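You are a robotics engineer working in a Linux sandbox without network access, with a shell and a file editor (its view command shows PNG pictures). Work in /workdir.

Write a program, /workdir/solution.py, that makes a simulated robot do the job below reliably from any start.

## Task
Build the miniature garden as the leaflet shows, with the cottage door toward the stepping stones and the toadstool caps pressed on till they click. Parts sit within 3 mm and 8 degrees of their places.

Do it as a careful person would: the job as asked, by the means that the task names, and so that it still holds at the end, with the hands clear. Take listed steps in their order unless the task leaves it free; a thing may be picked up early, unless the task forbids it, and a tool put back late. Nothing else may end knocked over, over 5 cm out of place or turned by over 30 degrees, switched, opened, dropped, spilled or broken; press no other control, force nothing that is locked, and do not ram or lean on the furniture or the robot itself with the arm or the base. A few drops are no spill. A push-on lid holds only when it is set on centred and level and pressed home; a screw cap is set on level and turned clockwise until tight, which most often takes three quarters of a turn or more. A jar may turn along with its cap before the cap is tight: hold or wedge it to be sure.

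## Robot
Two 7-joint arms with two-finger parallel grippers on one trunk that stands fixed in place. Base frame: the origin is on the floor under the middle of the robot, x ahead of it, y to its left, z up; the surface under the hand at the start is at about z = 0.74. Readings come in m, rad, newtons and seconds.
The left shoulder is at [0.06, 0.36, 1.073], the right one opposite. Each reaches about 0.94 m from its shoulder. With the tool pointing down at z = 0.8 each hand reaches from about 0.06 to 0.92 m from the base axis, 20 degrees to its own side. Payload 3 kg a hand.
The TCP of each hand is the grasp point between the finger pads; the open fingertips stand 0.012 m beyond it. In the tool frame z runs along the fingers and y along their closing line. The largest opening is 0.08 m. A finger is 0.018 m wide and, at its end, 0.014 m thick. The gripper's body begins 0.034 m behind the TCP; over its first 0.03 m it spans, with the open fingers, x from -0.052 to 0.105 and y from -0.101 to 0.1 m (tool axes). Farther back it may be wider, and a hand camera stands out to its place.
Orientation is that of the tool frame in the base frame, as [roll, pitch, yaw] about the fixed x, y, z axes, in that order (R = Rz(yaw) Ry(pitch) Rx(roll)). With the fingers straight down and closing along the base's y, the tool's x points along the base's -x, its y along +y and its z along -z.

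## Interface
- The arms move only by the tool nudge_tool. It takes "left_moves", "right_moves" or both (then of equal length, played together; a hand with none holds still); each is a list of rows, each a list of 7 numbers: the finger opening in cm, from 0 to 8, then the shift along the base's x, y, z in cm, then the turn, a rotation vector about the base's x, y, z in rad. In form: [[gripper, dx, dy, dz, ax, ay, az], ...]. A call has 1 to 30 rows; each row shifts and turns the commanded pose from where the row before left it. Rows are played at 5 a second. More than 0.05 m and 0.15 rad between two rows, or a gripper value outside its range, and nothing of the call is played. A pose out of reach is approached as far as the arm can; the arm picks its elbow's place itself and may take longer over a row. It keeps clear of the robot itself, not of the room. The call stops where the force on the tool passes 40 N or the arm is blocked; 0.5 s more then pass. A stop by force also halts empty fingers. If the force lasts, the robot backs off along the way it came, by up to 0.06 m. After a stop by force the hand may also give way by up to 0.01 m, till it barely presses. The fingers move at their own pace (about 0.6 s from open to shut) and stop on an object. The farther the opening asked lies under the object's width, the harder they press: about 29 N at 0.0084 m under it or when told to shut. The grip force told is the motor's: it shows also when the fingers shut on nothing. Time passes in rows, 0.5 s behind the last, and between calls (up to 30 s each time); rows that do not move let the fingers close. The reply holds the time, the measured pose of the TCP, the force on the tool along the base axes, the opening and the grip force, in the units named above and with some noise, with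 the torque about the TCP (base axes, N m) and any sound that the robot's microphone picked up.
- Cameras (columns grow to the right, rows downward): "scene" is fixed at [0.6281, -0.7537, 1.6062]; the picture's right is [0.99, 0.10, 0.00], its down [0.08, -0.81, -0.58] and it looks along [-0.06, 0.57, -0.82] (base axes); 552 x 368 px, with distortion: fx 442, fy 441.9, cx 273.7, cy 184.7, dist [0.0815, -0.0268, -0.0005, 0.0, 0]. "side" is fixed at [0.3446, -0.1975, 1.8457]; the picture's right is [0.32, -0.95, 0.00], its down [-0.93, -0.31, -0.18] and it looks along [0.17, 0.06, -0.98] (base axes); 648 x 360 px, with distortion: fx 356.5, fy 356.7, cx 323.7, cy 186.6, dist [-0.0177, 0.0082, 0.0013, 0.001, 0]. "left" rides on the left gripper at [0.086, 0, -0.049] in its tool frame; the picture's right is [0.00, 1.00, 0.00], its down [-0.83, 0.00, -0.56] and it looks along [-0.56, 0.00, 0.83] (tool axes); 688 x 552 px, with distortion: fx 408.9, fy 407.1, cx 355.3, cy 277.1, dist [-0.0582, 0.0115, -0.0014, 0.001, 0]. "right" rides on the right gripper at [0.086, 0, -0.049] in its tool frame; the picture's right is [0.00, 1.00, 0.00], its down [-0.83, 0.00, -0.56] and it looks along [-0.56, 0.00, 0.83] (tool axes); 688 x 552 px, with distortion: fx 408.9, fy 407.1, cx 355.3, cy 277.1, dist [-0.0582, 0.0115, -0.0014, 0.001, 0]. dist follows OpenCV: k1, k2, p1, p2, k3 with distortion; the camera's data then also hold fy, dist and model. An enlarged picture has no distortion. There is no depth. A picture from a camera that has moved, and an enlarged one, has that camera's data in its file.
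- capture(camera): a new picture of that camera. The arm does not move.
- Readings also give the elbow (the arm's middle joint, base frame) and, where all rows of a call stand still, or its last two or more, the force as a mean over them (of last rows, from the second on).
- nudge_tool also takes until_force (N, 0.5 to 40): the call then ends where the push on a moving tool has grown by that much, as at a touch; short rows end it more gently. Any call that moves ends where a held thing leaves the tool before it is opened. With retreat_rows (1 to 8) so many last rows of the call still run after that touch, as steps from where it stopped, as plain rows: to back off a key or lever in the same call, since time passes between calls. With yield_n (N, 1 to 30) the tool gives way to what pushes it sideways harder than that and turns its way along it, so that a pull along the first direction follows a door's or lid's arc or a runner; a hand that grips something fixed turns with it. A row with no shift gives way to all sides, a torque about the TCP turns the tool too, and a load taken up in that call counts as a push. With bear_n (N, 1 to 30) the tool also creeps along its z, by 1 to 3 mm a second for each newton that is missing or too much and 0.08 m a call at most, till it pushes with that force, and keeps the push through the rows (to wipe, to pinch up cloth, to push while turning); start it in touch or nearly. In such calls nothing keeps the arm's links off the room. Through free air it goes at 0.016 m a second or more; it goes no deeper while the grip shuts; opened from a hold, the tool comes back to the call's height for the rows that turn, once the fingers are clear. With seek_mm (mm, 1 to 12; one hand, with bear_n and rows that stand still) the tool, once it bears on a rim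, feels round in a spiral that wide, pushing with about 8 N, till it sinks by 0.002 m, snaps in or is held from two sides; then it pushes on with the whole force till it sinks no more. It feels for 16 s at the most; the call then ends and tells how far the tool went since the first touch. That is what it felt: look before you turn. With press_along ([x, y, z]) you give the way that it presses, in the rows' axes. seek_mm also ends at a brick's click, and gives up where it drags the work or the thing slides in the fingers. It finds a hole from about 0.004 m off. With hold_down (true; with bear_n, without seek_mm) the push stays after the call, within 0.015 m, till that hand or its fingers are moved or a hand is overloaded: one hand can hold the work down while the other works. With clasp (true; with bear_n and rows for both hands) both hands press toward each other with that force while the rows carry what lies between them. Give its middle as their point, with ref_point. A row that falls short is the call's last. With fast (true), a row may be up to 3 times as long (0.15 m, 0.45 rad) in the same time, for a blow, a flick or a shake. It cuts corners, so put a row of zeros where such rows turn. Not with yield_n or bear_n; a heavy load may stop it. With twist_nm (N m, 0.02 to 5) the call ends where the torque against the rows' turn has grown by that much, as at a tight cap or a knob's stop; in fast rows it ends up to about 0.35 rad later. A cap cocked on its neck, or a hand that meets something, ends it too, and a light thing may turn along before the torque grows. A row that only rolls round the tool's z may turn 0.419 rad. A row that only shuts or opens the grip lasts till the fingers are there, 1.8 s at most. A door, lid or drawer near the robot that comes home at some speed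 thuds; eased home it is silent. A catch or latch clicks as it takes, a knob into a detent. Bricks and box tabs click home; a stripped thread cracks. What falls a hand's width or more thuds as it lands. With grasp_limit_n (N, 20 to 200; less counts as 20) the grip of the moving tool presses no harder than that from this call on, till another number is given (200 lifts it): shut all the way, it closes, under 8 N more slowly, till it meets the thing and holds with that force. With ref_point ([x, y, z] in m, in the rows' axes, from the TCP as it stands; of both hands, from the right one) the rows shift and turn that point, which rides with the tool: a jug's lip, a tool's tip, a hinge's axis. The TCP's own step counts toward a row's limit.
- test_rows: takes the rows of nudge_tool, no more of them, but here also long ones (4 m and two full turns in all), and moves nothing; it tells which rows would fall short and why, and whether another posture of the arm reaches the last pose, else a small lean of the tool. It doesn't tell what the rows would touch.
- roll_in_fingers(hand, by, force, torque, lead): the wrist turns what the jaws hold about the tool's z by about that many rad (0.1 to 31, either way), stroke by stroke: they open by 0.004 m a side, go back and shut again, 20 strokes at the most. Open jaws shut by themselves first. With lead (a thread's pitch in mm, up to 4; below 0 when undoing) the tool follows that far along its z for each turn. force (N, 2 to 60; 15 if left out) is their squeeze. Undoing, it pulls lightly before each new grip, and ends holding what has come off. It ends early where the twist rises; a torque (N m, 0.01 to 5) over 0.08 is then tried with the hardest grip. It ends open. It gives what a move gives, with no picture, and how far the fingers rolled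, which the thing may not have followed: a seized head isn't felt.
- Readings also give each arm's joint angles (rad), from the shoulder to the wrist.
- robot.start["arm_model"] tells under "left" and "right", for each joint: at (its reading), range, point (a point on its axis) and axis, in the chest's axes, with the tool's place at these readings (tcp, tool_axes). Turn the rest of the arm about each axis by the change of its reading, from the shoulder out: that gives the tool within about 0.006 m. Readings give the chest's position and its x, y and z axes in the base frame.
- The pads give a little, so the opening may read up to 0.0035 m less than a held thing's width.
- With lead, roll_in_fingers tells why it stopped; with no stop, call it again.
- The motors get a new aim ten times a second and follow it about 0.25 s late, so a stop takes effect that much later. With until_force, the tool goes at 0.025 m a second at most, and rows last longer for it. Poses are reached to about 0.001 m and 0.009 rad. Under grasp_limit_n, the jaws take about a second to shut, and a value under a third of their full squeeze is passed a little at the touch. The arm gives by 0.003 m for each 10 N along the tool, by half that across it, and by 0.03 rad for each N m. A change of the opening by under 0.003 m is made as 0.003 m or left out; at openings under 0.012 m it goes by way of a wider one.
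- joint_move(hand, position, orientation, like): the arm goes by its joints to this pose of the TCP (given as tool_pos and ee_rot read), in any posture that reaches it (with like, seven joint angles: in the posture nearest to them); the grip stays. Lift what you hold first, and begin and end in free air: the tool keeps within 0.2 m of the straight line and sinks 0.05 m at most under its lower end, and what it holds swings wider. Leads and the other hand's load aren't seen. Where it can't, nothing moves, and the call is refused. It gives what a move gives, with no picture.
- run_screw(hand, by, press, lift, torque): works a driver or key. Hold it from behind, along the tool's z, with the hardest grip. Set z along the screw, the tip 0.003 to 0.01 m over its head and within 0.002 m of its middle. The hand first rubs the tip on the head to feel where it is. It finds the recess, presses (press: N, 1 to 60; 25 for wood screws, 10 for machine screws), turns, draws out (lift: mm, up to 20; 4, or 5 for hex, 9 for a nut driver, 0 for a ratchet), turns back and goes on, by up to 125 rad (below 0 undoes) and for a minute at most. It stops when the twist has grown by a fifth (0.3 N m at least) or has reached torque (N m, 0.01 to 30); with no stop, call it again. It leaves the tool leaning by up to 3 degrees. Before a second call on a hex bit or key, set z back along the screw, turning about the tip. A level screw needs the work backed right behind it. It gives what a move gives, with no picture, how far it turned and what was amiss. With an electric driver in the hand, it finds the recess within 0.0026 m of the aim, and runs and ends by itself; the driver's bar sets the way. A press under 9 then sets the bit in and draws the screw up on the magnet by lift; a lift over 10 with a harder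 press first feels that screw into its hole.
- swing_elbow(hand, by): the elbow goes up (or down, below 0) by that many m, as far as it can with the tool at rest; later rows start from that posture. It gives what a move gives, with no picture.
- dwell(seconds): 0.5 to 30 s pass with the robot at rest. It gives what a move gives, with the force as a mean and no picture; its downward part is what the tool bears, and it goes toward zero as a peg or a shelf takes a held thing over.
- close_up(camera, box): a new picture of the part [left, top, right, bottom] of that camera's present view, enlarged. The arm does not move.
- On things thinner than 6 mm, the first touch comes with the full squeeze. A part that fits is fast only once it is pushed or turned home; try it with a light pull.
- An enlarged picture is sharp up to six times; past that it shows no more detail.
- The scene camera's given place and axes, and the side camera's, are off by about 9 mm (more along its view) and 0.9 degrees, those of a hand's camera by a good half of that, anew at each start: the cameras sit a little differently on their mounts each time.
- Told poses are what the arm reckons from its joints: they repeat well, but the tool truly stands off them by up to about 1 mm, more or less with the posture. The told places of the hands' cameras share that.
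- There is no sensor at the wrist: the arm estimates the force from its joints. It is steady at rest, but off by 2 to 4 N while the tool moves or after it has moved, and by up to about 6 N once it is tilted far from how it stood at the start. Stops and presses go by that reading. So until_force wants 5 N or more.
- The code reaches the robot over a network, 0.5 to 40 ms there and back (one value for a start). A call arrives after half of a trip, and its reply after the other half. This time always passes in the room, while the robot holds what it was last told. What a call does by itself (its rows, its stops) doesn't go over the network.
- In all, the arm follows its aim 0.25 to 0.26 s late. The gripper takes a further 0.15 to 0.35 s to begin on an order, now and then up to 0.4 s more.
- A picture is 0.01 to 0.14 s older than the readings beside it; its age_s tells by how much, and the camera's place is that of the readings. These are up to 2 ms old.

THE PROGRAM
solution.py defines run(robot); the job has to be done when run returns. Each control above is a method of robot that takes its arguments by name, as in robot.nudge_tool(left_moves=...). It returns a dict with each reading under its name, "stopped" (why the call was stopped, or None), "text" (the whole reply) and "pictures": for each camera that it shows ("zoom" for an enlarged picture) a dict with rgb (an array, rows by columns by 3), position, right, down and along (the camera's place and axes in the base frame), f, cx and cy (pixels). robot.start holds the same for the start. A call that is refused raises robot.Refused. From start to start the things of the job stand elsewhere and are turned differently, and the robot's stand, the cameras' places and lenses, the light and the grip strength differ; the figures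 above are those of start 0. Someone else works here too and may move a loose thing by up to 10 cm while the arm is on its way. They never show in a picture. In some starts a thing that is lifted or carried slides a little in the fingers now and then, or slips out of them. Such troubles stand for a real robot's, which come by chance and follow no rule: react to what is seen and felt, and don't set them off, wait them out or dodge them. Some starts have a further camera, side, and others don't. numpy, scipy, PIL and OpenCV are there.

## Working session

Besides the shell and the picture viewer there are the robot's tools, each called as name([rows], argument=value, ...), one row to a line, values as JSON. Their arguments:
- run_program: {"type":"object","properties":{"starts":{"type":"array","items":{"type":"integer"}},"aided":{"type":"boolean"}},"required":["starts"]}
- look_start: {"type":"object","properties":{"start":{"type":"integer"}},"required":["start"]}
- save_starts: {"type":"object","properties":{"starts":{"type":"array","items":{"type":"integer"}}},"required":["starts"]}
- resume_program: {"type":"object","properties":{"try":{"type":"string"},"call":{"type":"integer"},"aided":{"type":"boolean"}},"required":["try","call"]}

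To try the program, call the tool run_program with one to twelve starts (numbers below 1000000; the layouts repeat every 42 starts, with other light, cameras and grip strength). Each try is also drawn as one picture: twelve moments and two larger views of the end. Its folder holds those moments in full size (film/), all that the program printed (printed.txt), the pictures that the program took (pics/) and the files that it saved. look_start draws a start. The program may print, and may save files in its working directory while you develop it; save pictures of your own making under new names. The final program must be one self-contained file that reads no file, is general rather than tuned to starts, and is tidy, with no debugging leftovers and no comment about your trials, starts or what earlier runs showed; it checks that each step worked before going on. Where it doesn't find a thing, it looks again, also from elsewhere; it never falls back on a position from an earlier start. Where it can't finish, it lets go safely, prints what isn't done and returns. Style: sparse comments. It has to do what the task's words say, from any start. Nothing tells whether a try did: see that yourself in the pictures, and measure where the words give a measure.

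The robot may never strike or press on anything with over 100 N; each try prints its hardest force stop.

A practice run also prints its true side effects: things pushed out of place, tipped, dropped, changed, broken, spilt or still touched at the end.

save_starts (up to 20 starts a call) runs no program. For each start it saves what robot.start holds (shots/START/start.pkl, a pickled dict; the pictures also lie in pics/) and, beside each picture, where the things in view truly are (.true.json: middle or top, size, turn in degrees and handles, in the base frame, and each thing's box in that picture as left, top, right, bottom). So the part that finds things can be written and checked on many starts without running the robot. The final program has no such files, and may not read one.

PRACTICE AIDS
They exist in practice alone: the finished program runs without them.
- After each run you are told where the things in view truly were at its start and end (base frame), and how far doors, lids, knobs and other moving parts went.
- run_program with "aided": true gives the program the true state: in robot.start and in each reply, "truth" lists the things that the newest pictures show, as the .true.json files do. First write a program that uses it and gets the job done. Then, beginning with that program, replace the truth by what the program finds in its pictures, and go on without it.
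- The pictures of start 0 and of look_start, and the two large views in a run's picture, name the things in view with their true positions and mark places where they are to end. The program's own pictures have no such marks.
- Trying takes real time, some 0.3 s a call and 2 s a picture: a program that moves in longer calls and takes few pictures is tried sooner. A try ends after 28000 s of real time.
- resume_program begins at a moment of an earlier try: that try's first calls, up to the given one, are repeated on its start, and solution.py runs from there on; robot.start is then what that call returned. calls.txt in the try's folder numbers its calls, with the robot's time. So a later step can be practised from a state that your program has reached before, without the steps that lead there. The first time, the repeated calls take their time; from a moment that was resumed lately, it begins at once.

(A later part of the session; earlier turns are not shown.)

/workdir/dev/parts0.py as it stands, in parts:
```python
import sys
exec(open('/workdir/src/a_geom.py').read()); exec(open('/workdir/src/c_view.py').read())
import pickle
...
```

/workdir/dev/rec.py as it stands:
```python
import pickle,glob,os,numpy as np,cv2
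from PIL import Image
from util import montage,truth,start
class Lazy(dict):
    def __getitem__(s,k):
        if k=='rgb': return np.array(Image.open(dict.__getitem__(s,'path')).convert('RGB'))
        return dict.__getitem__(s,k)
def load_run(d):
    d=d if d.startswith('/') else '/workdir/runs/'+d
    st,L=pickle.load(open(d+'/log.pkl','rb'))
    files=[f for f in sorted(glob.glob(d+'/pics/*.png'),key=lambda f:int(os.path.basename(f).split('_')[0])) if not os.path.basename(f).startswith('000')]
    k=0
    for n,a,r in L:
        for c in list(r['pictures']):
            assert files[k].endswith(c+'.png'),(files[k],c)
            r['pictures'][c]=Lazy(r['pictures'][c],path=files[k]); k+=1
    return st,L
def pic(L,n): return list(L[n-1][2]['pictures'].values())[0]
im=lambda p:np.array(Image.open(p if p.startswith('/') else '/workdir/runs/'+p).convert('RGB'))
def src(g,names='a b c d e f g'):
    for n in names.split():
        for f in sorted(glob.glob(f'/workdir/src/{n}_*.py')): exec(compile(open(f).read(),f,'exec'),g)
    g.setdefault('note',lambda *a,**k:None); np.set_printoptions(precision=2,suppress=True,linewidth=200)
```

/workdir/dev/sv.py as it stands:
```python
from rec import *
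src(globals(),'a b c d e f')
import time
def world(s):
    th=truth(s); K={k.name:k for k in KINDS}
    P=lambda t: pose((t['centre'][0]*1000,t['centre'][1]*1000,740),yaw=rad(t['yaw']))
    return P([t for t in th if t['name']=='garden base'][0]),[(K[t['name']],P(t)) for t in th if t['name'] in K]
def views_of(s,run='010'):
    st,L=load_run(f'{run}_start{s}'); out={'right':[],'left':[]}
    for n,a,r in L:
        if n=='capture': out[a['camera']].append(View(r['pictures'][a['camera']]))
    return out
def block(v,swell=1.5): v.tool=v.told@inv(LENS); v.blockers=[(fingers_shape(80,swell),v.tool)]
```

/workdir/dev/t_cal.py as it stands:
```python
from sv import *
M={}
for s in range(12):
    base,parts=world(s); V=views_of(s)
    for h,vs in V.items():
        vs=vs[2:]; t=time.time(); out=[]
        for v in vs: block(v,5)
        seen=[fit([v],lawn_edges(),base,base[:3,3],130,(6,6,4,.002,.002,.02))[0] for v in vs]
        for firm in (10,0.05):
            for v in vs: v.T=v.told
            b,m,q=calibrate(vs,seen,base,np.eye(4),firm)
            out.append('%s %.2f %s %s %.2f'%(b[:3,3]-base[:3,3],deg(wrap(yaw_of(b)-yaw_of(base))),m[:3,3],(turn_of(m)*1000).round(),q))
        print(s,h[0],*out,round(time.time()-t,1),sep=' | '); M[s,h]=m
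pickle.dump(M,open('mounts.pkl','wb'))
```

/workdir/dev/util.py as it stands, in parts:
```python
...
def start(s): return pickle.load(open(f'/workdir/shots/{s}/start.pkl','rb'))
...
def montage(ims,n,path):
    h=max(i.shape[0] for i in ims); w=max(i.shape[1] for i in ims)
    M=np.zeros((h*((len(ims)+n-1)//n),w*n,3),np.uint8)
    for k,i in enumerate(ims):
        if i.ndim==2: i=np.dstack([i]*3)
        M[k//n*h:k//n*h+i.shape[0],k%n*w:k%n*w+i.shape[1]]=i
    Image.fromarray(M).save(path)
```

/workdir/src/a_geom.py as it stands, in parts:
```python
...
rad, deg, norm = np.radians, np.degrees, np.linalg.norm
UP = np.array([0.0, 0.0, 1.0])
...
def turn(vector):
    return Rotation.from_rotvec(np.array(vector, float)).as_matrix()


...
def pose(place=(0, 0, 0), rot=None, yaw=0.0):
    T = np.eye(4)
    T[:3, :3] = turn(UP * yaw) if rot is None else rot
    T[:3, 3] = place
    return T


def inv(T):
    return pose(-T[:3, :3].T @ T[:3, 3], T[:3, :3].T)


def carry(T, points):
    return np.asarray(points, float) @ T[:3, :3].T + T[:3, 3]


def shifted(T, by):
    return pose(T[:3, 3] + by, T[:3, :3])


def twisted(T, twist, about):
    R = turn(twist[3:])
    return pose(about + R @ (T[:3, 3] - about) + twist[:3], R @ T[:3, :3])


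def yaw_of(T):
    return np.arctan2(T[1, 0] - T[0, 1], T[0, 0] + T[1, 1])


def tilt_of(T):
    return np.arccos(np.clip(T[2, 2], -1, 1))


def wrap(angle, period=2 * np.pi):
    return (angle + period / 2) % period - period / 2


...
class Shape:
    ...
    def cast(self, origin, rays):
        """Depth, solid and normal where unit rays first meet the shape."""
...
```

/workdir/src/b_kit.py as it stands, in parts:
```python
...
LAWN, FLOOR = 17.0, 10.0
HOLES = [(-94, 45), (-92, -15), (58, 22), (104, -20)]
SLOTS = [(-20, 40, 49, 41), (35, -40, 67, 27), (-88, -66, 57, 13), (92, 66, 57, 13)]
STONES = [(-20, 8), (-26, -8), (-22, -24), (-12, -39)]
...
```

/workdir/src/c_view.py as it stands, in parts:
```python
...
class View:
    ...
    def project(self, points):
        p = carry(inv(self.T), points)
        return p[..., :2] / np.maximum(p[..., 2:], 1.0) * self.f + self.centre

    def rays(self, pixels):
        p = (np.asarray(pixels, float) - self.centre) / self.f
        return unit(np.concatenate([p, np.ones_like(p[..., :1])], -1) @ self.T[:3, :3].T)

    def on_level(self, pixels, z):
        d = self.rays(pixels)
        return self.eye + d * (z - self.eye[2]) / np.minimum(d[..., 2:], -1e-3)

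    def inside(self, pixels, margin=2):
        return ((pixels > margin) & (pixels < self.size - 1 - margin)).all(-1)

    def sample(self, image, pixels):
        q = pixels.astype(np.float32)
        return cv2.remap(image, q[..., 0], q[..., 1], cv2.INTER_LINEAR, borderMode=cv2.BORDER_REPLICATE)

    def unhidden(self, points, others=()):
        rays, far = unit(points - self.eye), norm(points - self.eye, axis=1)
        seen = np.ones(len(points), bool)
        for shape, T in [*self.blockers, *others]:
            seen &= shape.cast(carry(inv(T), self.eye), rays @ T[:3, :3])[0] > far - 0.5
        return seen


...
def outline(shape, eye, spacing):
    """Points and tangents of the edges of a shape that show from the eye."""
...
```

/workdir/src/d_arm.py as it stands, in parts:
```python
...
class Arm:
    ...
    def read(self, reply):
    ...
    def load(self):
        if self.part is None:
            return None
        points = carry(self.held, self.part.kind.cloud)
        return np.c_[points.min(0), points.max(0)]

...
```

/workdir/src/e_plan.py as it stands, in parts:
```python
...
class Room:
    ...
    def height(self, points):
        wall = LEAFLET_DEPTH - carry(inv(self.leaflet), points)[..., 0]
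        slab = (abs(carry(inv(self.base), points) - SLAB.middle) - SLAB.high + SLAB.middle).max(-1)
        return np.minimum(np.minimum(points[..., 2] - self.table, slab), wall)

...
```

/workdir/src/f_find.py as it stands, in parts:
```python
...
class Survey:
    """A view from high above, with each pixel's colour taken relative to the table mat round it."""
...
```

```bash
cd /workdir/dev && cat > /tmp/a.py <<'E'
import sys; sys.path.insert(0,'/workdir/dev')
from sv import *
V=views_of(0)
montage([v.rgb[::-1,::-1] for v in V['left'][:4]+V['right'][:4]],4,'/tmp/m.png')
st=start(0)
print(st.keys()); print({k:(list(v.keys())) for k,v in st['pictures'].items()})
E
python3 /tmp/a.py
```

```text
dict_keys(['stopped', 'text', 'time_s', 'left_tool_pos', 'left_ee_rot', 'left_ft_force', 'left_torque', 'left_opening', 'left_grip_force', 'left_joint angles', 'left_elbow', 'right_tool_pos', 'right_ee_rot', 'right_ft_force', 'right_torque', 'right_opening', 'right_grip_force', 'right_joint angles', 'right_elbow', 'chest position', 'chest axes', 'pictures', 'arm_model'])
{'scene': ['position', 'right', 'down', 'along', 'f', 'cx', 'cy', 'fy', 'dist', 'model', 'age_s', 'rgb'], 'right': ['position', 'right', 'down', 'along', 'f', 'cx', 'cy', 'fy', 'dist', 'model', 'age_s', 'rgb'], 'left': ['position', 'right', 'down', 'along', 'f', 'cx', 'cy', 'fy', 'dist', 'model', 'age_s', 'rgb'], 'side': ['position', 'right', 'down', 'along', 'f', 'cx', 'cy', 'fy', 'dist', 'model', 'age_s', 'rgb']}
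```

View /tmp/m.png

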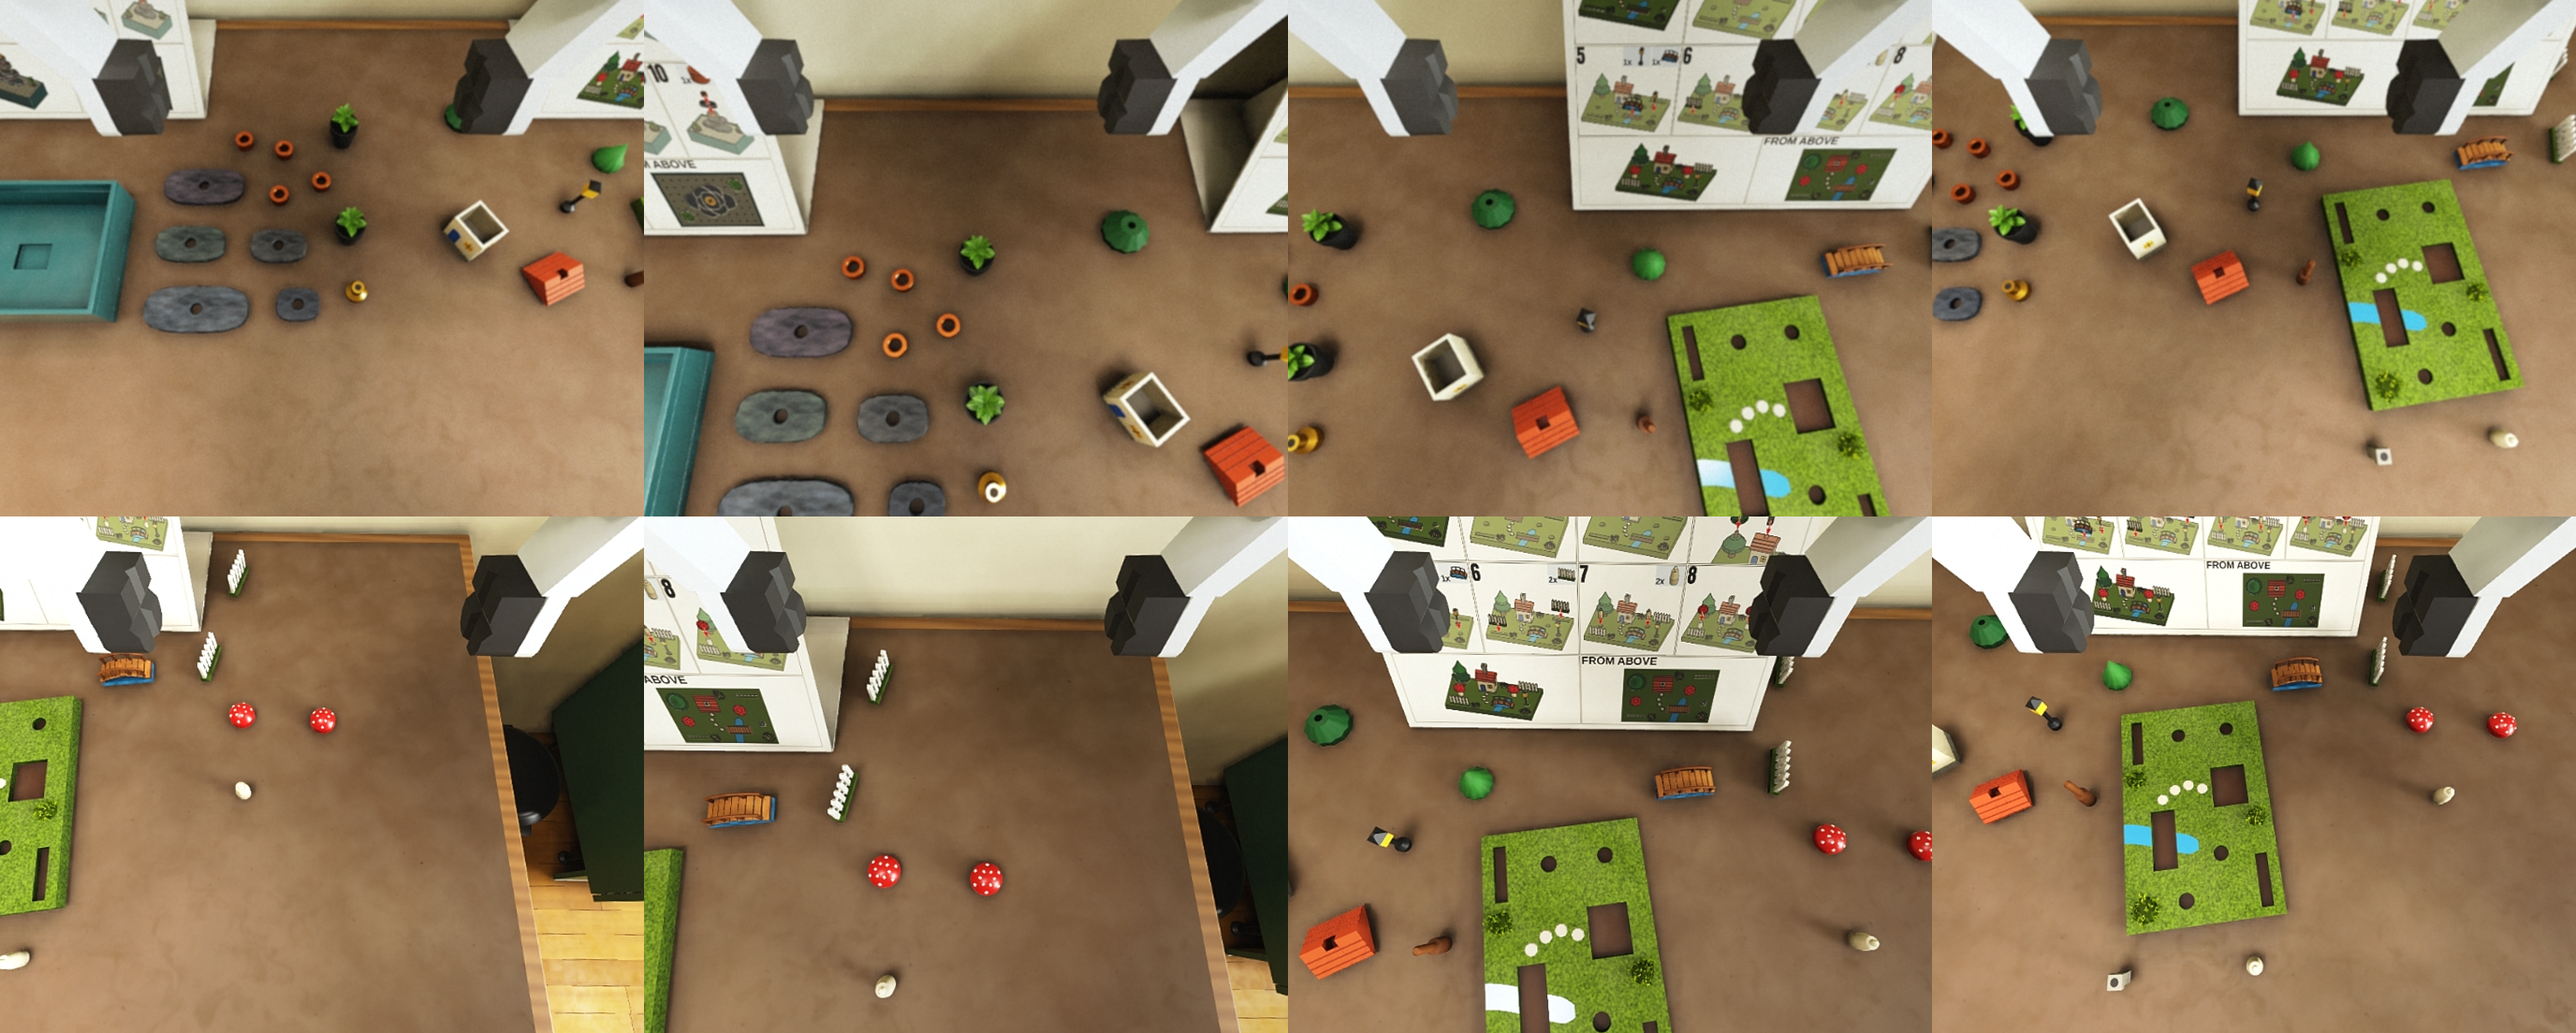

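View /workdir/start0/pics/000_scene.png

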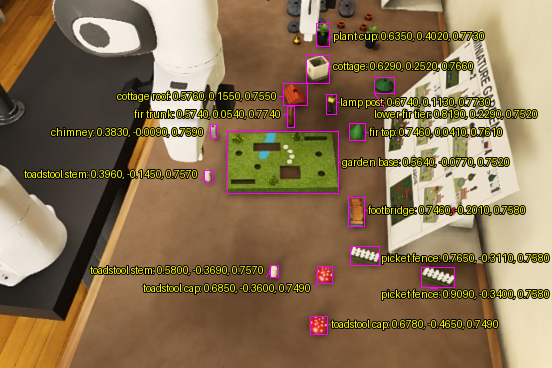

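```bash
cd /workdir/dev && python3 t_cal.py && cat > t_col.py <<'E'
from sv import *
M=pickle.load(open('mounts.pkl','rb'))
D={}
for s in range(12):
    base,parts=world(s); V=views_of(s)
    for h,vs in V.items():
        for v in vs[:5]:
            v.T=v.told@M[s,h]; block(v,3); S=Survey(v,740)
            px=np.stack(np.meshgrid(*map(np.arange,v.size)),-1)
            lab=np.full(px.shape[:2],'',object); any_=np.zeros(px.shape[:2],np.uint8)
            for k,T in parts:
                if T[0,3]>800: continue
                q=v.project(carry(T,k.shape.points)); lo=np.maximum(q.min(0)-3,0).astype(int); hi=np.minimum(q.max(0)+3,v.size).astype(int)
                if (hi-lo).min()<5: continue
                P=px[lo[1]:hi[1],lo[0]:hi[0]]
                d,so,n=k.shape.cast(carry(inv(T),v.eye),v.rays(P).reshape(-1,3)@T[:3,:3])
                m=np.where(so>=0,k.shape.materials[so],'').reshape(P.shape[:2])
                for mat in set(m.ravel())-{''}:
                    mk=(m==mat).astype(np.uint8)
                    if mat not in('rail','white','yellow','blue'): mk=cv2.erode(mk,np.ones((3,3)))
                    mk=(mk>0)&S.known[lo[1]:hi[1],lo[0]:hi[0]]
                    D.setdefault((k.name,mat),[]).append(S.colour[lo[1]:hi[1],lo[0]:hi[0]][mk])
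                # surround
                ringm=(cv2.dilate((m!='').astype(np.uint8),np.ones((9,9)))==0)&S.known[lo[1]:hi[1],lo[0]:hi[0]]
                D.setdefault(('','near'),[]).append(S.colour[lo[1]:hi[1],lo[0]:hi[0]][ringm])
D={k:np.vstack(v) for k,v in D.items()}
pickle.dump(D,open('/tmp/col.pkl','wb'))
for k,c in D.items(): print(k,len(c),np.median(c,0),(np.percentile(c,84,axis=0)-np.percentile(c,16,axis=0))/2)
E
python3 t_col.py
```

```text
0 | r | [-0.25 -0.47 -0.25] -0.30 [-0.62  1.37 -0.72] [-4.  0. -7.] 0.99 | [-0.27 -0.46 -0.05] -0.30 [-0.59  1.5  -0.87] [-4.  0. -7.] 0.98 | 1.6
0 | l | [ 0.12 -0.61  0.14] -0.15 [ 1.54 -0.35 -5.98] [ 2. -8.  5.] 0.95 | [ 0.14 -0.61  0.03] -0.14 [ 1.55 -0.4  -5.89] [ 2. -8.  5.] 0.96 | 1.9
1 | r | [ 0.23  0.47 -0.14] 0.34 [ 3.64 -3.49 -2.17] [1. 0. 1.] 0.97 | [ 0.22  0.47 -0.03] 0.34 [ 3.64 -3.45 -2.26] [1. 0. 1.] 0.97 | 1.3
1 | l | [-0.39 -0.11 -0.37] 0.23 [2.96 0.78 1.69] [-5.  2. -5.] 0.98 | [-0.43 -0.13 -0.09] 0.23 [2.95 0.93 1.45] [-5.  2. -5.] 0.97 | 1.4
2 | r | [-0.12  0.67 -0.2 ] 0.39 [ 1.64 -4.09 -7.94] [-8.  2. -9.] 0.93 | [-0.14  0.69 -0.02] 0.38 [ 1.66 -3.95 -8.09] [-8.  2. -9.] 0.94 | 1.7
2 | l | [-1.09  0.39 -0.37] 0.40 [-3.22 -2.21  1.78] [ 4.  8. -6.] 0.95 | [-1.22  0.39 -0.03] 0.41 [-3.33 -1.93  1.48] [ 5.  8. -6.] 0.95 | 1.7
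3 | r | [ 1.38 -0.6  -0.99] -0.14 [2.2  1.36 1.2 ] [-3. -0.  3.] 0.78 | [ 1.19 -0.14 -0.04] -0.04 [1.38 2.7  0.18] [-1.  3.  3.] 0.72 | 1.5
3 | l | [ 0.65 -0.38  0.09] -0.29 [ 4.09  3.24 -1.54] [ 6. -3.  1.] 0.83 | [ 0.67 -0.38  0.01] -0.29 [ 4.11  3.18 -1.5 ] [ 6. -2.  1.] 0.84 | 1.4
4 | r | [-0.77  0.13 -0.54] -0.12 [-0.89  5.26  6.8 ] [-14.   6.  -6.] 0.98 | [-0.8   0.19 -0.09] -0.20 [-0.83  5.42  6.4 ] [-14.   6.  -5.] 0.97 | 2.1
4 | l | [ 0.58 -0.24 -0.18] -0.23 [ 0.26 -0.35 -1.16] [-2. -6. -3.] 0.90 | [ 0.55 -0.25 -0.01] -0.24 [ 0.25 -0.31 -1.32] [-3. -6. -3.] 0.90 | 1.9
5 | r | [0.43 0.28 0.4 ] 0.02 [-6.26  4.4  -9.46] [-8. 19.  5.] 0.93 | [0.47 0.21 0.03] 0.07 [-6.19  4.13 -9.11] [-8. 19.  4.] 0.92 | 2.1
5 | l | [-0.4   0.93  0.01] 0.18 [3.28 2.7  8.99] [-2.  8. -3.] 0.91 | [-0.4   0.93  0.  ] 0.18 [3.29 2.7  9.01] [-2.  8. -3.] 0.91 | 1.8
6 | r | [ 0.31  1.04 -0.81] -0.08 [ 5.34  0.88 -4.51] [-7. -8. -8.] 0.94 | [ 0.31  1.07 -0.08] -0.14 [ 5.32  1.18 -5.15] [-7. -8. -7.] 0.94 | 1.2
6 | l | [-0.39  0.17  0.17] -0.07 [ 3.27 -0.85 -2.15] [ 1.  5. -8.] 0.96 | [-0.37  0.17  0.02] -0.07 [ 3.29 -0.95 -2.02] [ 1.  5. -8.] 0.96 | 1.2
7 | r | [-0.32 -0.22  0.41] 0.19 [-4.24 -6.57  4.79] [-9. 12.  4.] 0.96 | [-0.31 -0.2   0.1 ] 0.15 [-4.28 -6.67  5.03] [-9. 12.  5.] 0.96 | 1.2
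7 | l | [-0.87 -0.13  0.15] 0.05 [-0.5   2.61  2.29] [-7.  8. -4.] 0.94 | [-0.84 -0.12  0.02] 0.05 [-0.49  2.48  2.39] [-7.  8. -4.] 0.93 | 1.2
8 | r | [ 0.1  -0.59 -0.18] -0.05 [-1.88 -0.22  4.76] [  4. -14.  -0.] 0.89 | [ 0.08 -0.58 -0.01] -0.07 [-1.85 -0.08  4.62] [  4. -14.  -0.] 0.89 | 1.4
8 | l | [-0.81 -0.32  0.82] -0.15 [-2.34  0.33 -6.43] [-2. -6.  4.] 0.77 | [-0.63 -0.41  0.04] -0.00 [-2.08 -0.08 -5.67] [-3. -6.  1.] 0.72 | 1.4
9 | r | [-0.48  0.07 -0.97] -0.35 [ 4.41  4.53 -5.23] [ 3.  8. -0.] 0.92 | [-0.51  0.17 -0.06] -0.42 [ 4.53  4.77 -6.14] [3. 7. 1.] 0.89 | 1.3
9 | l | [0.61 1.22 1.87] -0.38 [ 3.65  3.34 -3.88] [-7. -1.  1.] 0.99 | [0.55 1.38 0.1 ] -0.09 [ 3.13  3.56 -2.23] [-3.  1. -3.] 0.91 | 1.3
10 | r | [0.37 0.57 0.39] 0.08 [0.41 4.21 6.  ] [ 4. -7. -9.] 0.94 | [0.43 0.52 0.06] 0.11 [0.38 3.95 6.35] [ 3. -7. -9.] 0.93 | 1.4
10 | l | [0.32 0.58 0.18] 0.05 [-4.17  5.34  1.54] [ 6. -3.  4.] 0.88 | [0.32 0.63 0.02] 0.06 [-4.19  5.27  1.68] [ 6. -2.  4.] 0.89 | 1.3
11 | r | [0.37 0.21 0.29] -0.12 [ 3.71 -1.81  2.85] [12. -5.  1.] 0.95 | [0.42 0.18 0.05] -0.11 [ 3.68 -2.    3.04] [12. -5.  1.] 0.95 | 1.4
11 | l | [ 0.87 -0.35 -0.06] 0.12 [-2.71 -0.37  4.15] [-4.  1.  2.] 0.91 | [ 0.85 -0.35 -0.  ] 0.11 [-2.73 -0.33  4.1 ] [-4.  1.  2.] 0.91 | 1.3
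('footbridge', np.str_('rail')) 30631 [ 0.24 -0.25 -0.21] [0.1  0.16 0.36]
('footbridge', np.str_('plank')) 56689 [ 0.19 -0.38  0.1 ] [0.07 0.09 0.19]
('footbridge', np.str_('blue')) 21829 [-0.5   0.47 -0.7 ] [0.43 0.21 0.49]
('', 'near') 581607 [ 0.    0.   -0.03] [0.01 0.02 0.08]
('picket fence', np.str_('grass')) 24517 [-0.39 -0.54 -0.58] [0.07 0.17 0.4 ]
('picket fence', np.str_('white')) 72940 [-0.19  0.15  0.37] [0.05 0.1  0.28]
('toadstool stem', np.str_('cream')) 33714 [-0.16  0.07  0.44] [0.06 0.13 0.32]
('toadstool cap', np.str_('red')) 75251 [ 1.01  0.19 -0.15] [0.53 0.09 0.44]
('cottage', np.str_('grey')) 31368 [-0.13  0.1  -0.24] [0.04 0.04 0.36]
('fir trunk', np.str_('bark')) 36067 [ 0.3  -0.2  -0.66] [0.08 0.1  0.43]
('lamp post', np.str_('yellow')) 6752 [-0.04 -0.77  0.11] [0.13 0.33 0.35]
('lamp post', np.str_('black')) 20283 [-0.19  0.24 -0.94] [0.1  0.12 0.4 ]
('cottage roof', np.str_('tile')) 159234 [ 0.64 -0.3  -0.15] [0.15 0.09 0.18]
('fir top', np.str_('fir')) 61153 [-0.93 -0.57 -0.45] [0.11 0.12 0.34]
('cottage', np.str_('cream')) 130169 [-0.13  0.06  0.26] [0.07 0.16 0.51]
('cottage', np.str_('yellow')) 6094 [-0.01 -0.53  0.07] [0.11 0.41 0.36]
('chimney', np.str_('stone')) 5913 [-0.17  0.18  0.33] [0.04 0.07 0.33]
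('chimney', np.str_('grey')) 5265 [-0.11  0.1  -0.44] [0.08 0.11 0.4 ]
('chimney', np.str_('black')) 958 [-0.15  0.17 -0.46] [0.03 0.03 0.2 ]
('cottage', np.str_('door')) 3140 [-0.74  0.91 -0.61] [0.27 0.18 0.37]
('lower fir tier', np.str_('darkfir')) 103790 [-0.9  -0.36 -0.65] [0.14 0.11 0.28]
('lower fir tier', np.str_('black')) 1771 [-0.73 -0.26 -1.94] [0.24 0.26 0.46]
```

```bash
cd /workdir && python3 - <<'E'
import re
p='src/c_view.py'; s=open(p).read()
s=s.replace('''    def unhidden(self, points, others=()):''','''    def pixels(self):
        return np.stack(np.meshgrid(*map(np.arange, self.size)), -1)

    def covered(self, things, grow):
        """A mask of the pixels that show the things, grown by so many pixels."""
        rays = self.rays(self.pixels()[1::3, 1::3])
        mask = np.zeros(rays.shape[:2], np.uint8)
        for shape, T in things:
            depth = shape.cast(carry(inv(T), self.eye), rays.reshape(-1, 3) @ T[:3, :3])[0]
            mask |= np.isfinite(depth).reshape(mask.shape)
        mask = cv2.resize(mask, tuple(map(int, self.size)), interpolation=cv2.INTER_NEAREST)
        return cv2.dilate(mask, np.ones((2 * grow + 1,) * 2)) > 0

    def unhidden(self, points, others=()):''')
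s=s.replace('''        return cv2.remap(image, q[..., 0], q[..., 1], cv2.INTER_LINEAR, borderMode=cv2.BORDER_REPLICATE)
''','''        return cv2.remap(image, q[..., 0], q[..., 1], cv2.INTER_LINEAR, borderMode=border)
''').replace("def sample(self, image, pixels):","def sample(self, image, pixels, border=cv2.BORDER_REPLICATE):")
open(p,'w').write(s)
E
cat > src/f_find.py <<'E'


# ---------------------------------------------------------------- finding things

# Log colours as red over green, blue over green and brightness; for each material its mean and spread against the mat.
HUES = np.array([[1, 0, 0.4], [-1, -1, 0.4], [0, 1, 0.2]], np.float32)
COLOURS = {"bark": ((0.3, -0.2, -0.65), (0.15, 0.2, 0.8)), "black": ((-0.2, 0.22, -1.0), (0.25, 0.25, 0.7)),
           "blue": ((-0.6, 0.45, -0.6), (0.6, 0.35, 0.9)), "cream": ((-0.15, 0.05, 0.35), (0.12, 0.22, 0.8)),
           "darkfir": ((-0.9, -0.36, -0.65), (0.3, 0.22, 0.6)), "door": ((-0.8, 0.9, -0.6), (0.45, 0.35, 0.8)),
           "fir": ((-0.92, -0.57, -0.45), (0.27, 0.24, 0.7)), "grass": ((-0.4, -0.55, -0.55), (0.17, 0.35, 0.8)),
           "grey": ((-0.13, 0.11, -0.35), (0.1, 0.14, 0.6)), "plank": ((0.19, -0.38, 0.05), (0.14, 0.2, 0.6)),
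           "rail": ((0.24, -0.27, -0.2), (0.17, 0.25, 0.7)), "red": ((1.1, 0.19, -0.15), (0.65, 0.2, 0.8)),
           "stone": ((-0.17, 0.18, 0.3), (0.09, 0.13, 0.6)), "tile": ((0.64, -0.3, -0.15), (0.28, 0.2, 0.6)),
           "white": ((-0.19, 0.15, 0.4), (0.12, 0.2, 0.6)), "yellow": ((-0.03, -0.8, 0.1), (0.22, 0.55, 0.7))}


class Ground:
    """A map of the table, in square cells."""
    CELL = 3.0
    XY = np.stack(np.meshgrid(np.arange(180, 1200, CELL), np.arange(-780, 780, CELL), indexing="ij"), -1)

    @classmethod
    def level(cls, z):
        return np.dstack([cls.XY, np.full(cls.XY.shape[:2], z)])

    @classmethod
    def mean(cls, views, images, known, z, doubt):
        """The mean of what the views show at this height; cells that few of them see tend to zero."""
        sums = sum(view.sample(np.dstack([image * mask, mask]).astype(np.float32), view.project(cls.level(z)),
                               cv2.BORDER_CONSTANT) for view, image, mask in zip(views, images, known))
        return sums[..., 0] / (sums[..., 1] + doubt)

    @classmethod
    def locate(cls, chart, pattern, reach, yaws, z):
        """The pose at which a pattern, given as a function of x and y, best fits the chart, and how well."""
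        side = np.arange(-round(reach / cls.CELL), round(reach / cls.CELL) + 1) * cls.CELL
        square, best = np.stack(np.meshgrid(side, side, indexing="ij"), -1), (-np.inf, None)
        for yaw in yaws:
            kernel = pattern(*np.moveaxis(square @ turn(UP * yaw)[:2, :2], -1, 0)).astype(np.float32)
            score = cv2.filter2D(chart, -1, kernel / abs(kernel).sum(), borderType=cv2.BORDER_CONSTANT)
            if score.max() > best[0]:
                best = score.max(), pose((*cls.XY.reshape(-1, 2)[score.argmax()], z), yaw=yaw)
        return best[::-1]


def lawn_pattern(x, y):
    gaps = [(abs(x - u) < a / 2) & (abs(y - v) < b / 2) for u, v, a, b in SLOTS]
    gaps += [np.hypot(x - u, y - v) < 8 for u, v in HOLES + STONES]
    out = np.maximum(abs(x) - 130, abs(y) - 85)
    return np.where(np.any(gaps, 0), -3, np.where(out < 0, 1, -1.5 * (out < 22)))


def find_base(view, table, near=None):
    """The base's rough pose in one view, or None."""
    r, g, b = np.moveaxis(cv2.GaussianBlur(view.rgb.astype(np.float32), (0, 0), 1.5), -1, 0)
    green = np.where((g > r) & (g > 1.5 * b), 1, -1)
    chart = Ground.mean([view], [green], [view.valid & ~view.covered(view.blockers, 5)], table + LAWN, 0.01)
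    yaws = np.arange(0, 360, 5) if near is None else deg(yaw_of(near)) + np.arange(-4, 5, 2)
    T, score = Ground.locate(chart, lawn_pattern, 185, rad(yaws), table)
    note("lawn", T[:3, 3], deg(yaw_of(T)), score)
    return T if score > (0.6 if near is None else 0.3) else None


class Survey:
    """A view from high above, with each pixel's colour taken relative to the table mat round it."""

    def __init__(self, view, table):
        self.view, size = view, tuple(map(int, view.size))
        self.known = view.valid & ~view.covered(view.blockers, 6)
        colour = np.log(cv2.GaussianBlur(view.rgb.astype(np.float32), (0, 0), 0.7) + 8) @ HUES
        x, y, _ = np.moveaxis(view.on_level(view.pixels(), table), -1, 0)
        mat = self.known & (x > 280) & (x < 800) & (y > -600) & (y < 450) & (colour[..., 0] > 0.05)
        ground = np.median(colour[mat if mat.sum() > 3000 else self.known], axis=0)
        for width, sigma in (((0.09, 0.12, 1.2), 10), ((0.05, 0.07, 0.35), 6), ((0.04, 0.06, 0.2), 4)):
            weight = (self.known & (norm((colour - ground) / width, axis=2) < 1)).astype(np.float32)
            sums = cv2.resize(np.dstack([colour * weight[..., None], weight]), None, None, 0.25, 0.25, cv2.INTER_AREA)
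            sums = cv2.GaussianBlur(sums, (0, 0), sigma) + 0.01 * cv2.GaussianBlur(sums, (0, 0), 30) + 1e-5 * sums.mean((0, 1))
            ground = cv2.resize(sums[..., :3] / (sums[..., 3:] + 1e-12), size).astype(np.float32)
        self.colour = colour - ground
        self.odd = np.clip(norm(self.colour / (0.065, 0.1, 0.9), axis=2) * 1.5 - 1, 0, 1).astype(np.float32)


def match(colour, mean, spread):
    return np.exp(-0.5 * (((colour - mean) / spread) ** 2).sum(-1))


def find_leaflet(surveys, table):
    """The pose of the garden's leaflet, by its white foot, or None."""
    def pattern(x, y):
        return ((abs(x - 9) < 9) & (abs(y) < 210)) * 2.0 - (abs(x) < 18) * (abs(y) < 210) + \
            (abs(x - 30) < 30) * (abs(abs(y) - 210) < 18) * np.sign(210 - abs(y))

    views, known = [s.view for s in surveys], [s.known for s in surveys]
    white = [np.where(s.odd * match(s.colour, (-0.2, 0.15, 0.7), (0.15, 0.25, 0.8)) > 0.4, 1, -1) for s in surveys]
    chart = Ground.mean(views, white, known, table + 3, 0.3) * (abs(Ground.XY[..., 1]) < 520)
    T, score = Ground.locate(chart.astype(np.float32), pattern, 245, rad(np.arange(-12, 12.5, 1)), table)
    note("leaflet", T[:3, 3], deg(yaw_of(T)), score)
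    return T if score > 0.25 else None


def find_mat(surveys, table):
    """The corners of the mat's convex outline."""
    chart = Ground.mean([s.view for s in surveys], [1 - s.odd for s in surveys], [s.known for s in surveys], table, 0.1)
    solid = cv2.morphologyEx((chart > 0.6).astype(np.uint8), cv2.MORPH_OPEN, np.ones((9, 9)))
    _, labels, stats, _ = cv2.connectedComponentsWithStats(solid)
    return labels == 1 + stats[1:, cv2.CC_STAT_AREA].argmax()


def likeness(surveys, kind, T, shifts):
    """How well the views agree in outline and colour with a part at T, for each of its shifts: from 0 to 1."""
    shape, centre = kind.shape, carry(T, kind.shape.middle)
    means, spreads = np.array([COLOURS[m] for m in shape.materials], np.float32).transpose(1, 0, 2)
    agree, total = 0, 0.4
    for survey in surveys:
        view = survey.view
        outer = view.project(carry(T, shape.points))
        step = np.sqrt(np.ptp(outer, axis=0).prod() / 350)
        grid = np.stack(np.meshgrid(*map(np.arange, outer.min(0) - 3 * step, outer.max(0) + 3.5 * step, (step, step))), -1)
        solid = shape.cast(carry(inv(T), view.eye), view.rays(grid).reshape(-1, 3) @ T[:3, :3])[1]
        inner = solid >= 0
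        around = cv2.dilate(inner.reshape(grid.shape[:2]).astype(np.uint8), np.ones((7, 7))).ravel() > 0
        at = grid.reshape(-1, 2)[around] + (view.project(centre + shifts) - view.project(centre))[:, None]
        u, v = np.moveaxis(np.clip(np.rint(at), 0, view.size - 1).astype(int), -1, 0)
        known, odd, solid, inner = survey.known[v, u] & view.inside(at), survey.odd[v, u], solid[around], inner[around]
        same = match(survey.colour[v[:, inner], u[:, inner]], means[solid[inner]], spreads[solid[inner]])
        agree = agree + ((known * odd)[:, inner] * (0.15 + 0.85 * same)).sum(1) / inner.sum()
        total = total + (known * np.where(inner, 1, odd)).sum(1) / inner.sum()
    return agree / total


def best_views(surveys, point, count):
    def badness(survey):
        pixel = survey.view.project(point)
        if not survey.view.inside(pixel, 5) or not survey.known[int(pixel[1]), int(pixel[0])]:
            return np.inf
        return norm(point - survey.view.eye) * (1 + norm(pixel / survey.view.size - 0.5))

    return [s for s in sorted(surveys, key=badness)[:count] if np.isfinite(badness(s))]


def spots(surveys, kind, z, allowed, count):
    """Places where the colours of a kind gather at this height."""
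    blur = 0.3 * kind.span
    images = [s.odd * np.max([match(s.colour, *np.float32(COLOURS[m])) for m in set(kind.shape.materials)], 0) for s in surveys]
    chart = Ground.mean([s.view for s in surveys], images, [s.known for s in surveys], z, 0.5)
    chart = cv2.GaussianBlur(chart, (0, 0), blur / Ground.CELL) - 0.7 * cv2.GaussianBlur(chart, (0, 0), 3 * blur / Ground.CELL)
    chart, found = chart * allowed, []
    while len(found) < count and chart.max() > 0.05:
        found.append(Ground.XY.reshape(-1, 2)[chart.argmax()])
        chart[norm(Ground.XY - found[-1], axis=2) < kind.span + 6] = 0
    return found


def sightings(surveys, kind, rests, floor, allowed, count):
    """Where a kind may stand or lie, as (score, pose); rests are its poses on a level floor."""
    def square(reach, step):
        side = np.arange(-reach, reach + 0.1, step)
        return np.array(list(itertools.product(side, side, [0])))

    def search(near, poses, shifts):
        scores = np.array([likeness(near, kind, T, shifts) for T in poses])
        k, j = np.unravel_index(scores.argmax(), scores.shape)
        return scores.max(), shifted(poses[k], shifts[j])

    found = []
    for xy in spots(surveys, kind, floor + np.mean([carry(T, kind.shape.middle)[2] for T in rests]), allowed, count):
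        place = np.r_[xy, floor]
        near = best_views(surveys, place + UP * 15, 4)
        if not near:
            continue
        poses = [pose(place, yaw=yaw) @ T for T in rests
                 for yaw in np.arange(0, 2 * np.pi if tilt_of(T) % np.pi > 0.1 else max(kind.period, 0.1), rad(15))]
        score, T = search(near[:3], poses, square(3 * round(kind.span / 9 + 1), 3))
        if score > 0.15:
            poses = [twisted(T, np.r_[0, 0, 0, UP * rad(yaw)], carry(T, kind.shape.middle)) for yaw in (0, -5, 5)]
            found.append(search(near, poses, square(3, 1)))
    return found
E
cd dev && cat > t_det.py <<'E'
from sv import *
import sys
M=pickle.load(open('mounts.pkl','rb'))
def surveys(s):
    V=views_of(s); S=[]
    for h,vs in V.items():
        for v in vs[:4]:
            v.T=v.told@M[s,h]; block(v,1); S.append(Survey(v,740))
    return S
if __name__=='__main__':
    ims=[]
    for s in range(12):
        base,parts=world(s); t=time.time(); S=surveys(s); t1=time.time()
        def note(*a): print(s,*a,end=' | ')
        import sv; sv.note=note
        L=find_leaflet(S,740); m=find_mat(S,740)
        b=find_base(S[3].view,740); print(b[:3,3]-base[:3,3],round(deg(wrap(yaw_of(b)-yaw_of(base)))),Ground.XY[m].min(0),Ground.XY[m].max(0),round(t1-t,1),round(time.time()-t1,1))
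        ch=Ground.mean([x.view for x in S],[x.odd for x in S],[x.known for x in S],743,0.1)
        im=np.dstack([ch*255,ch*255,m*120]).astype(np.uint8).copy()
        for p in carry(L,[(0,y,0) for y in range(-210,211,10)]): im[int((p[0]-180)/3),int((p[1]+780)/3)]=(255,0,0)
        ims.append(im[::-1,::-1])
    montage(ims,3,'/tmp/m.png')
E
python3 t_det.py
```

```text
0 leaflet [813. -78. 740.] 0.0 0.8016098 | 0 lawn [564. -78. 740.] -170.0 0.7787628 | [ 0. -1.  0.] 2 [ 321. -681.] [990. 777.] 2.4 1.7
1 leaflet [ 774. -102.  740.] -2.0 0.7667877 | 1 lawn [ 519. -123.  740.] -10.000000000000002 0.76849407 | [1. 0. 0.] -2 [ 324. -744.] [990. 777.] 2.9 2.1
2 leaflet [ 816. -117.  740.] 0.0 0.79948324 | 2 lawn [ 660. -162.  740.] -175.00000000000003 0.781452 | [-1. -1.  0.] -1 [ 324. -729.] [990. 777.] 2.2 1.3
3 leaflet [ 864. -129.  740.] 0.0 0.7713744 | 3 lawn [516. -81. 740.] 0.0 0.80242413 | [-1. -1.  0.] 2 [ 330. -744.] [1041.  777.] 2.2 1.8
4 leaflet [ 819. -177.  740.] 0.0 0.8034887 | 4 lawn [ 597. -183.  740.] -90.00000000000001 0.8055225 | [-2.  0.  0.] -2 [ 330. -777.] [993. 777.] 2.1 1.6
5 leaflet [864. -78. 740.] 0.0 0.8423694 | 5 lawn [654. -81. 740.] -90.00000000000001 0.83856136 | [-1. -1.  0.] 0 [ 330. -678.] [1041.  777.] 2.2 1.3
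6 leaflet [810. -72. 740.] 0.0 0.8046608 | 6 lawn [648. -93. 740.] -165.00000000000003 0.7323817 | [-1.  1.  0.] 2 [ 324. -678.] [993. 777.] 1.9 1.4
7 leaflet [780.   0. 740.] -4.0 0.75835764 | 7 lawn [558. -57. 740.] 155.0 0.85136014 | [-1. -2.  0.] 0 [ 330. -630.] [1041.  777.] 2.2 1.7
8 leaflet [813. -30. 740.] 0.0 0.79758555 | 8 lawn [576. -24. 740.] -80.00000000000003 0.7706642 | [-2.  0.  0.] 2 [ 327. -627.] [993. 777.] 2.2 1.8
9 leaflet [816. -63. 740.] 0.0 0.7862704 | 9 lawn [516. -87. 740.] -75.00000000000003 0.80336213 | [ 1. -1.  0.] 0 [ 327. -678.] [990. 777.] 2.3 1.7
10 leaflet [867. -27. 740.] 0.0 0.78978014 | 10 lawn [513.  42. 740.] -55.0 0.7981263 | [1. 0. 0.] -2 [ 333. -627.] [1041.  777.] 2.3 1.6
11 leaflet [816. -99. 740.] -1.0 0.7713492 | 11 lawn [ 651. -108.  740.] -175.00000000000003 0.83489573 | [-2.  1.  0.] -1 [ 324. -678.] [990. 777.] 2.3 1.7
```

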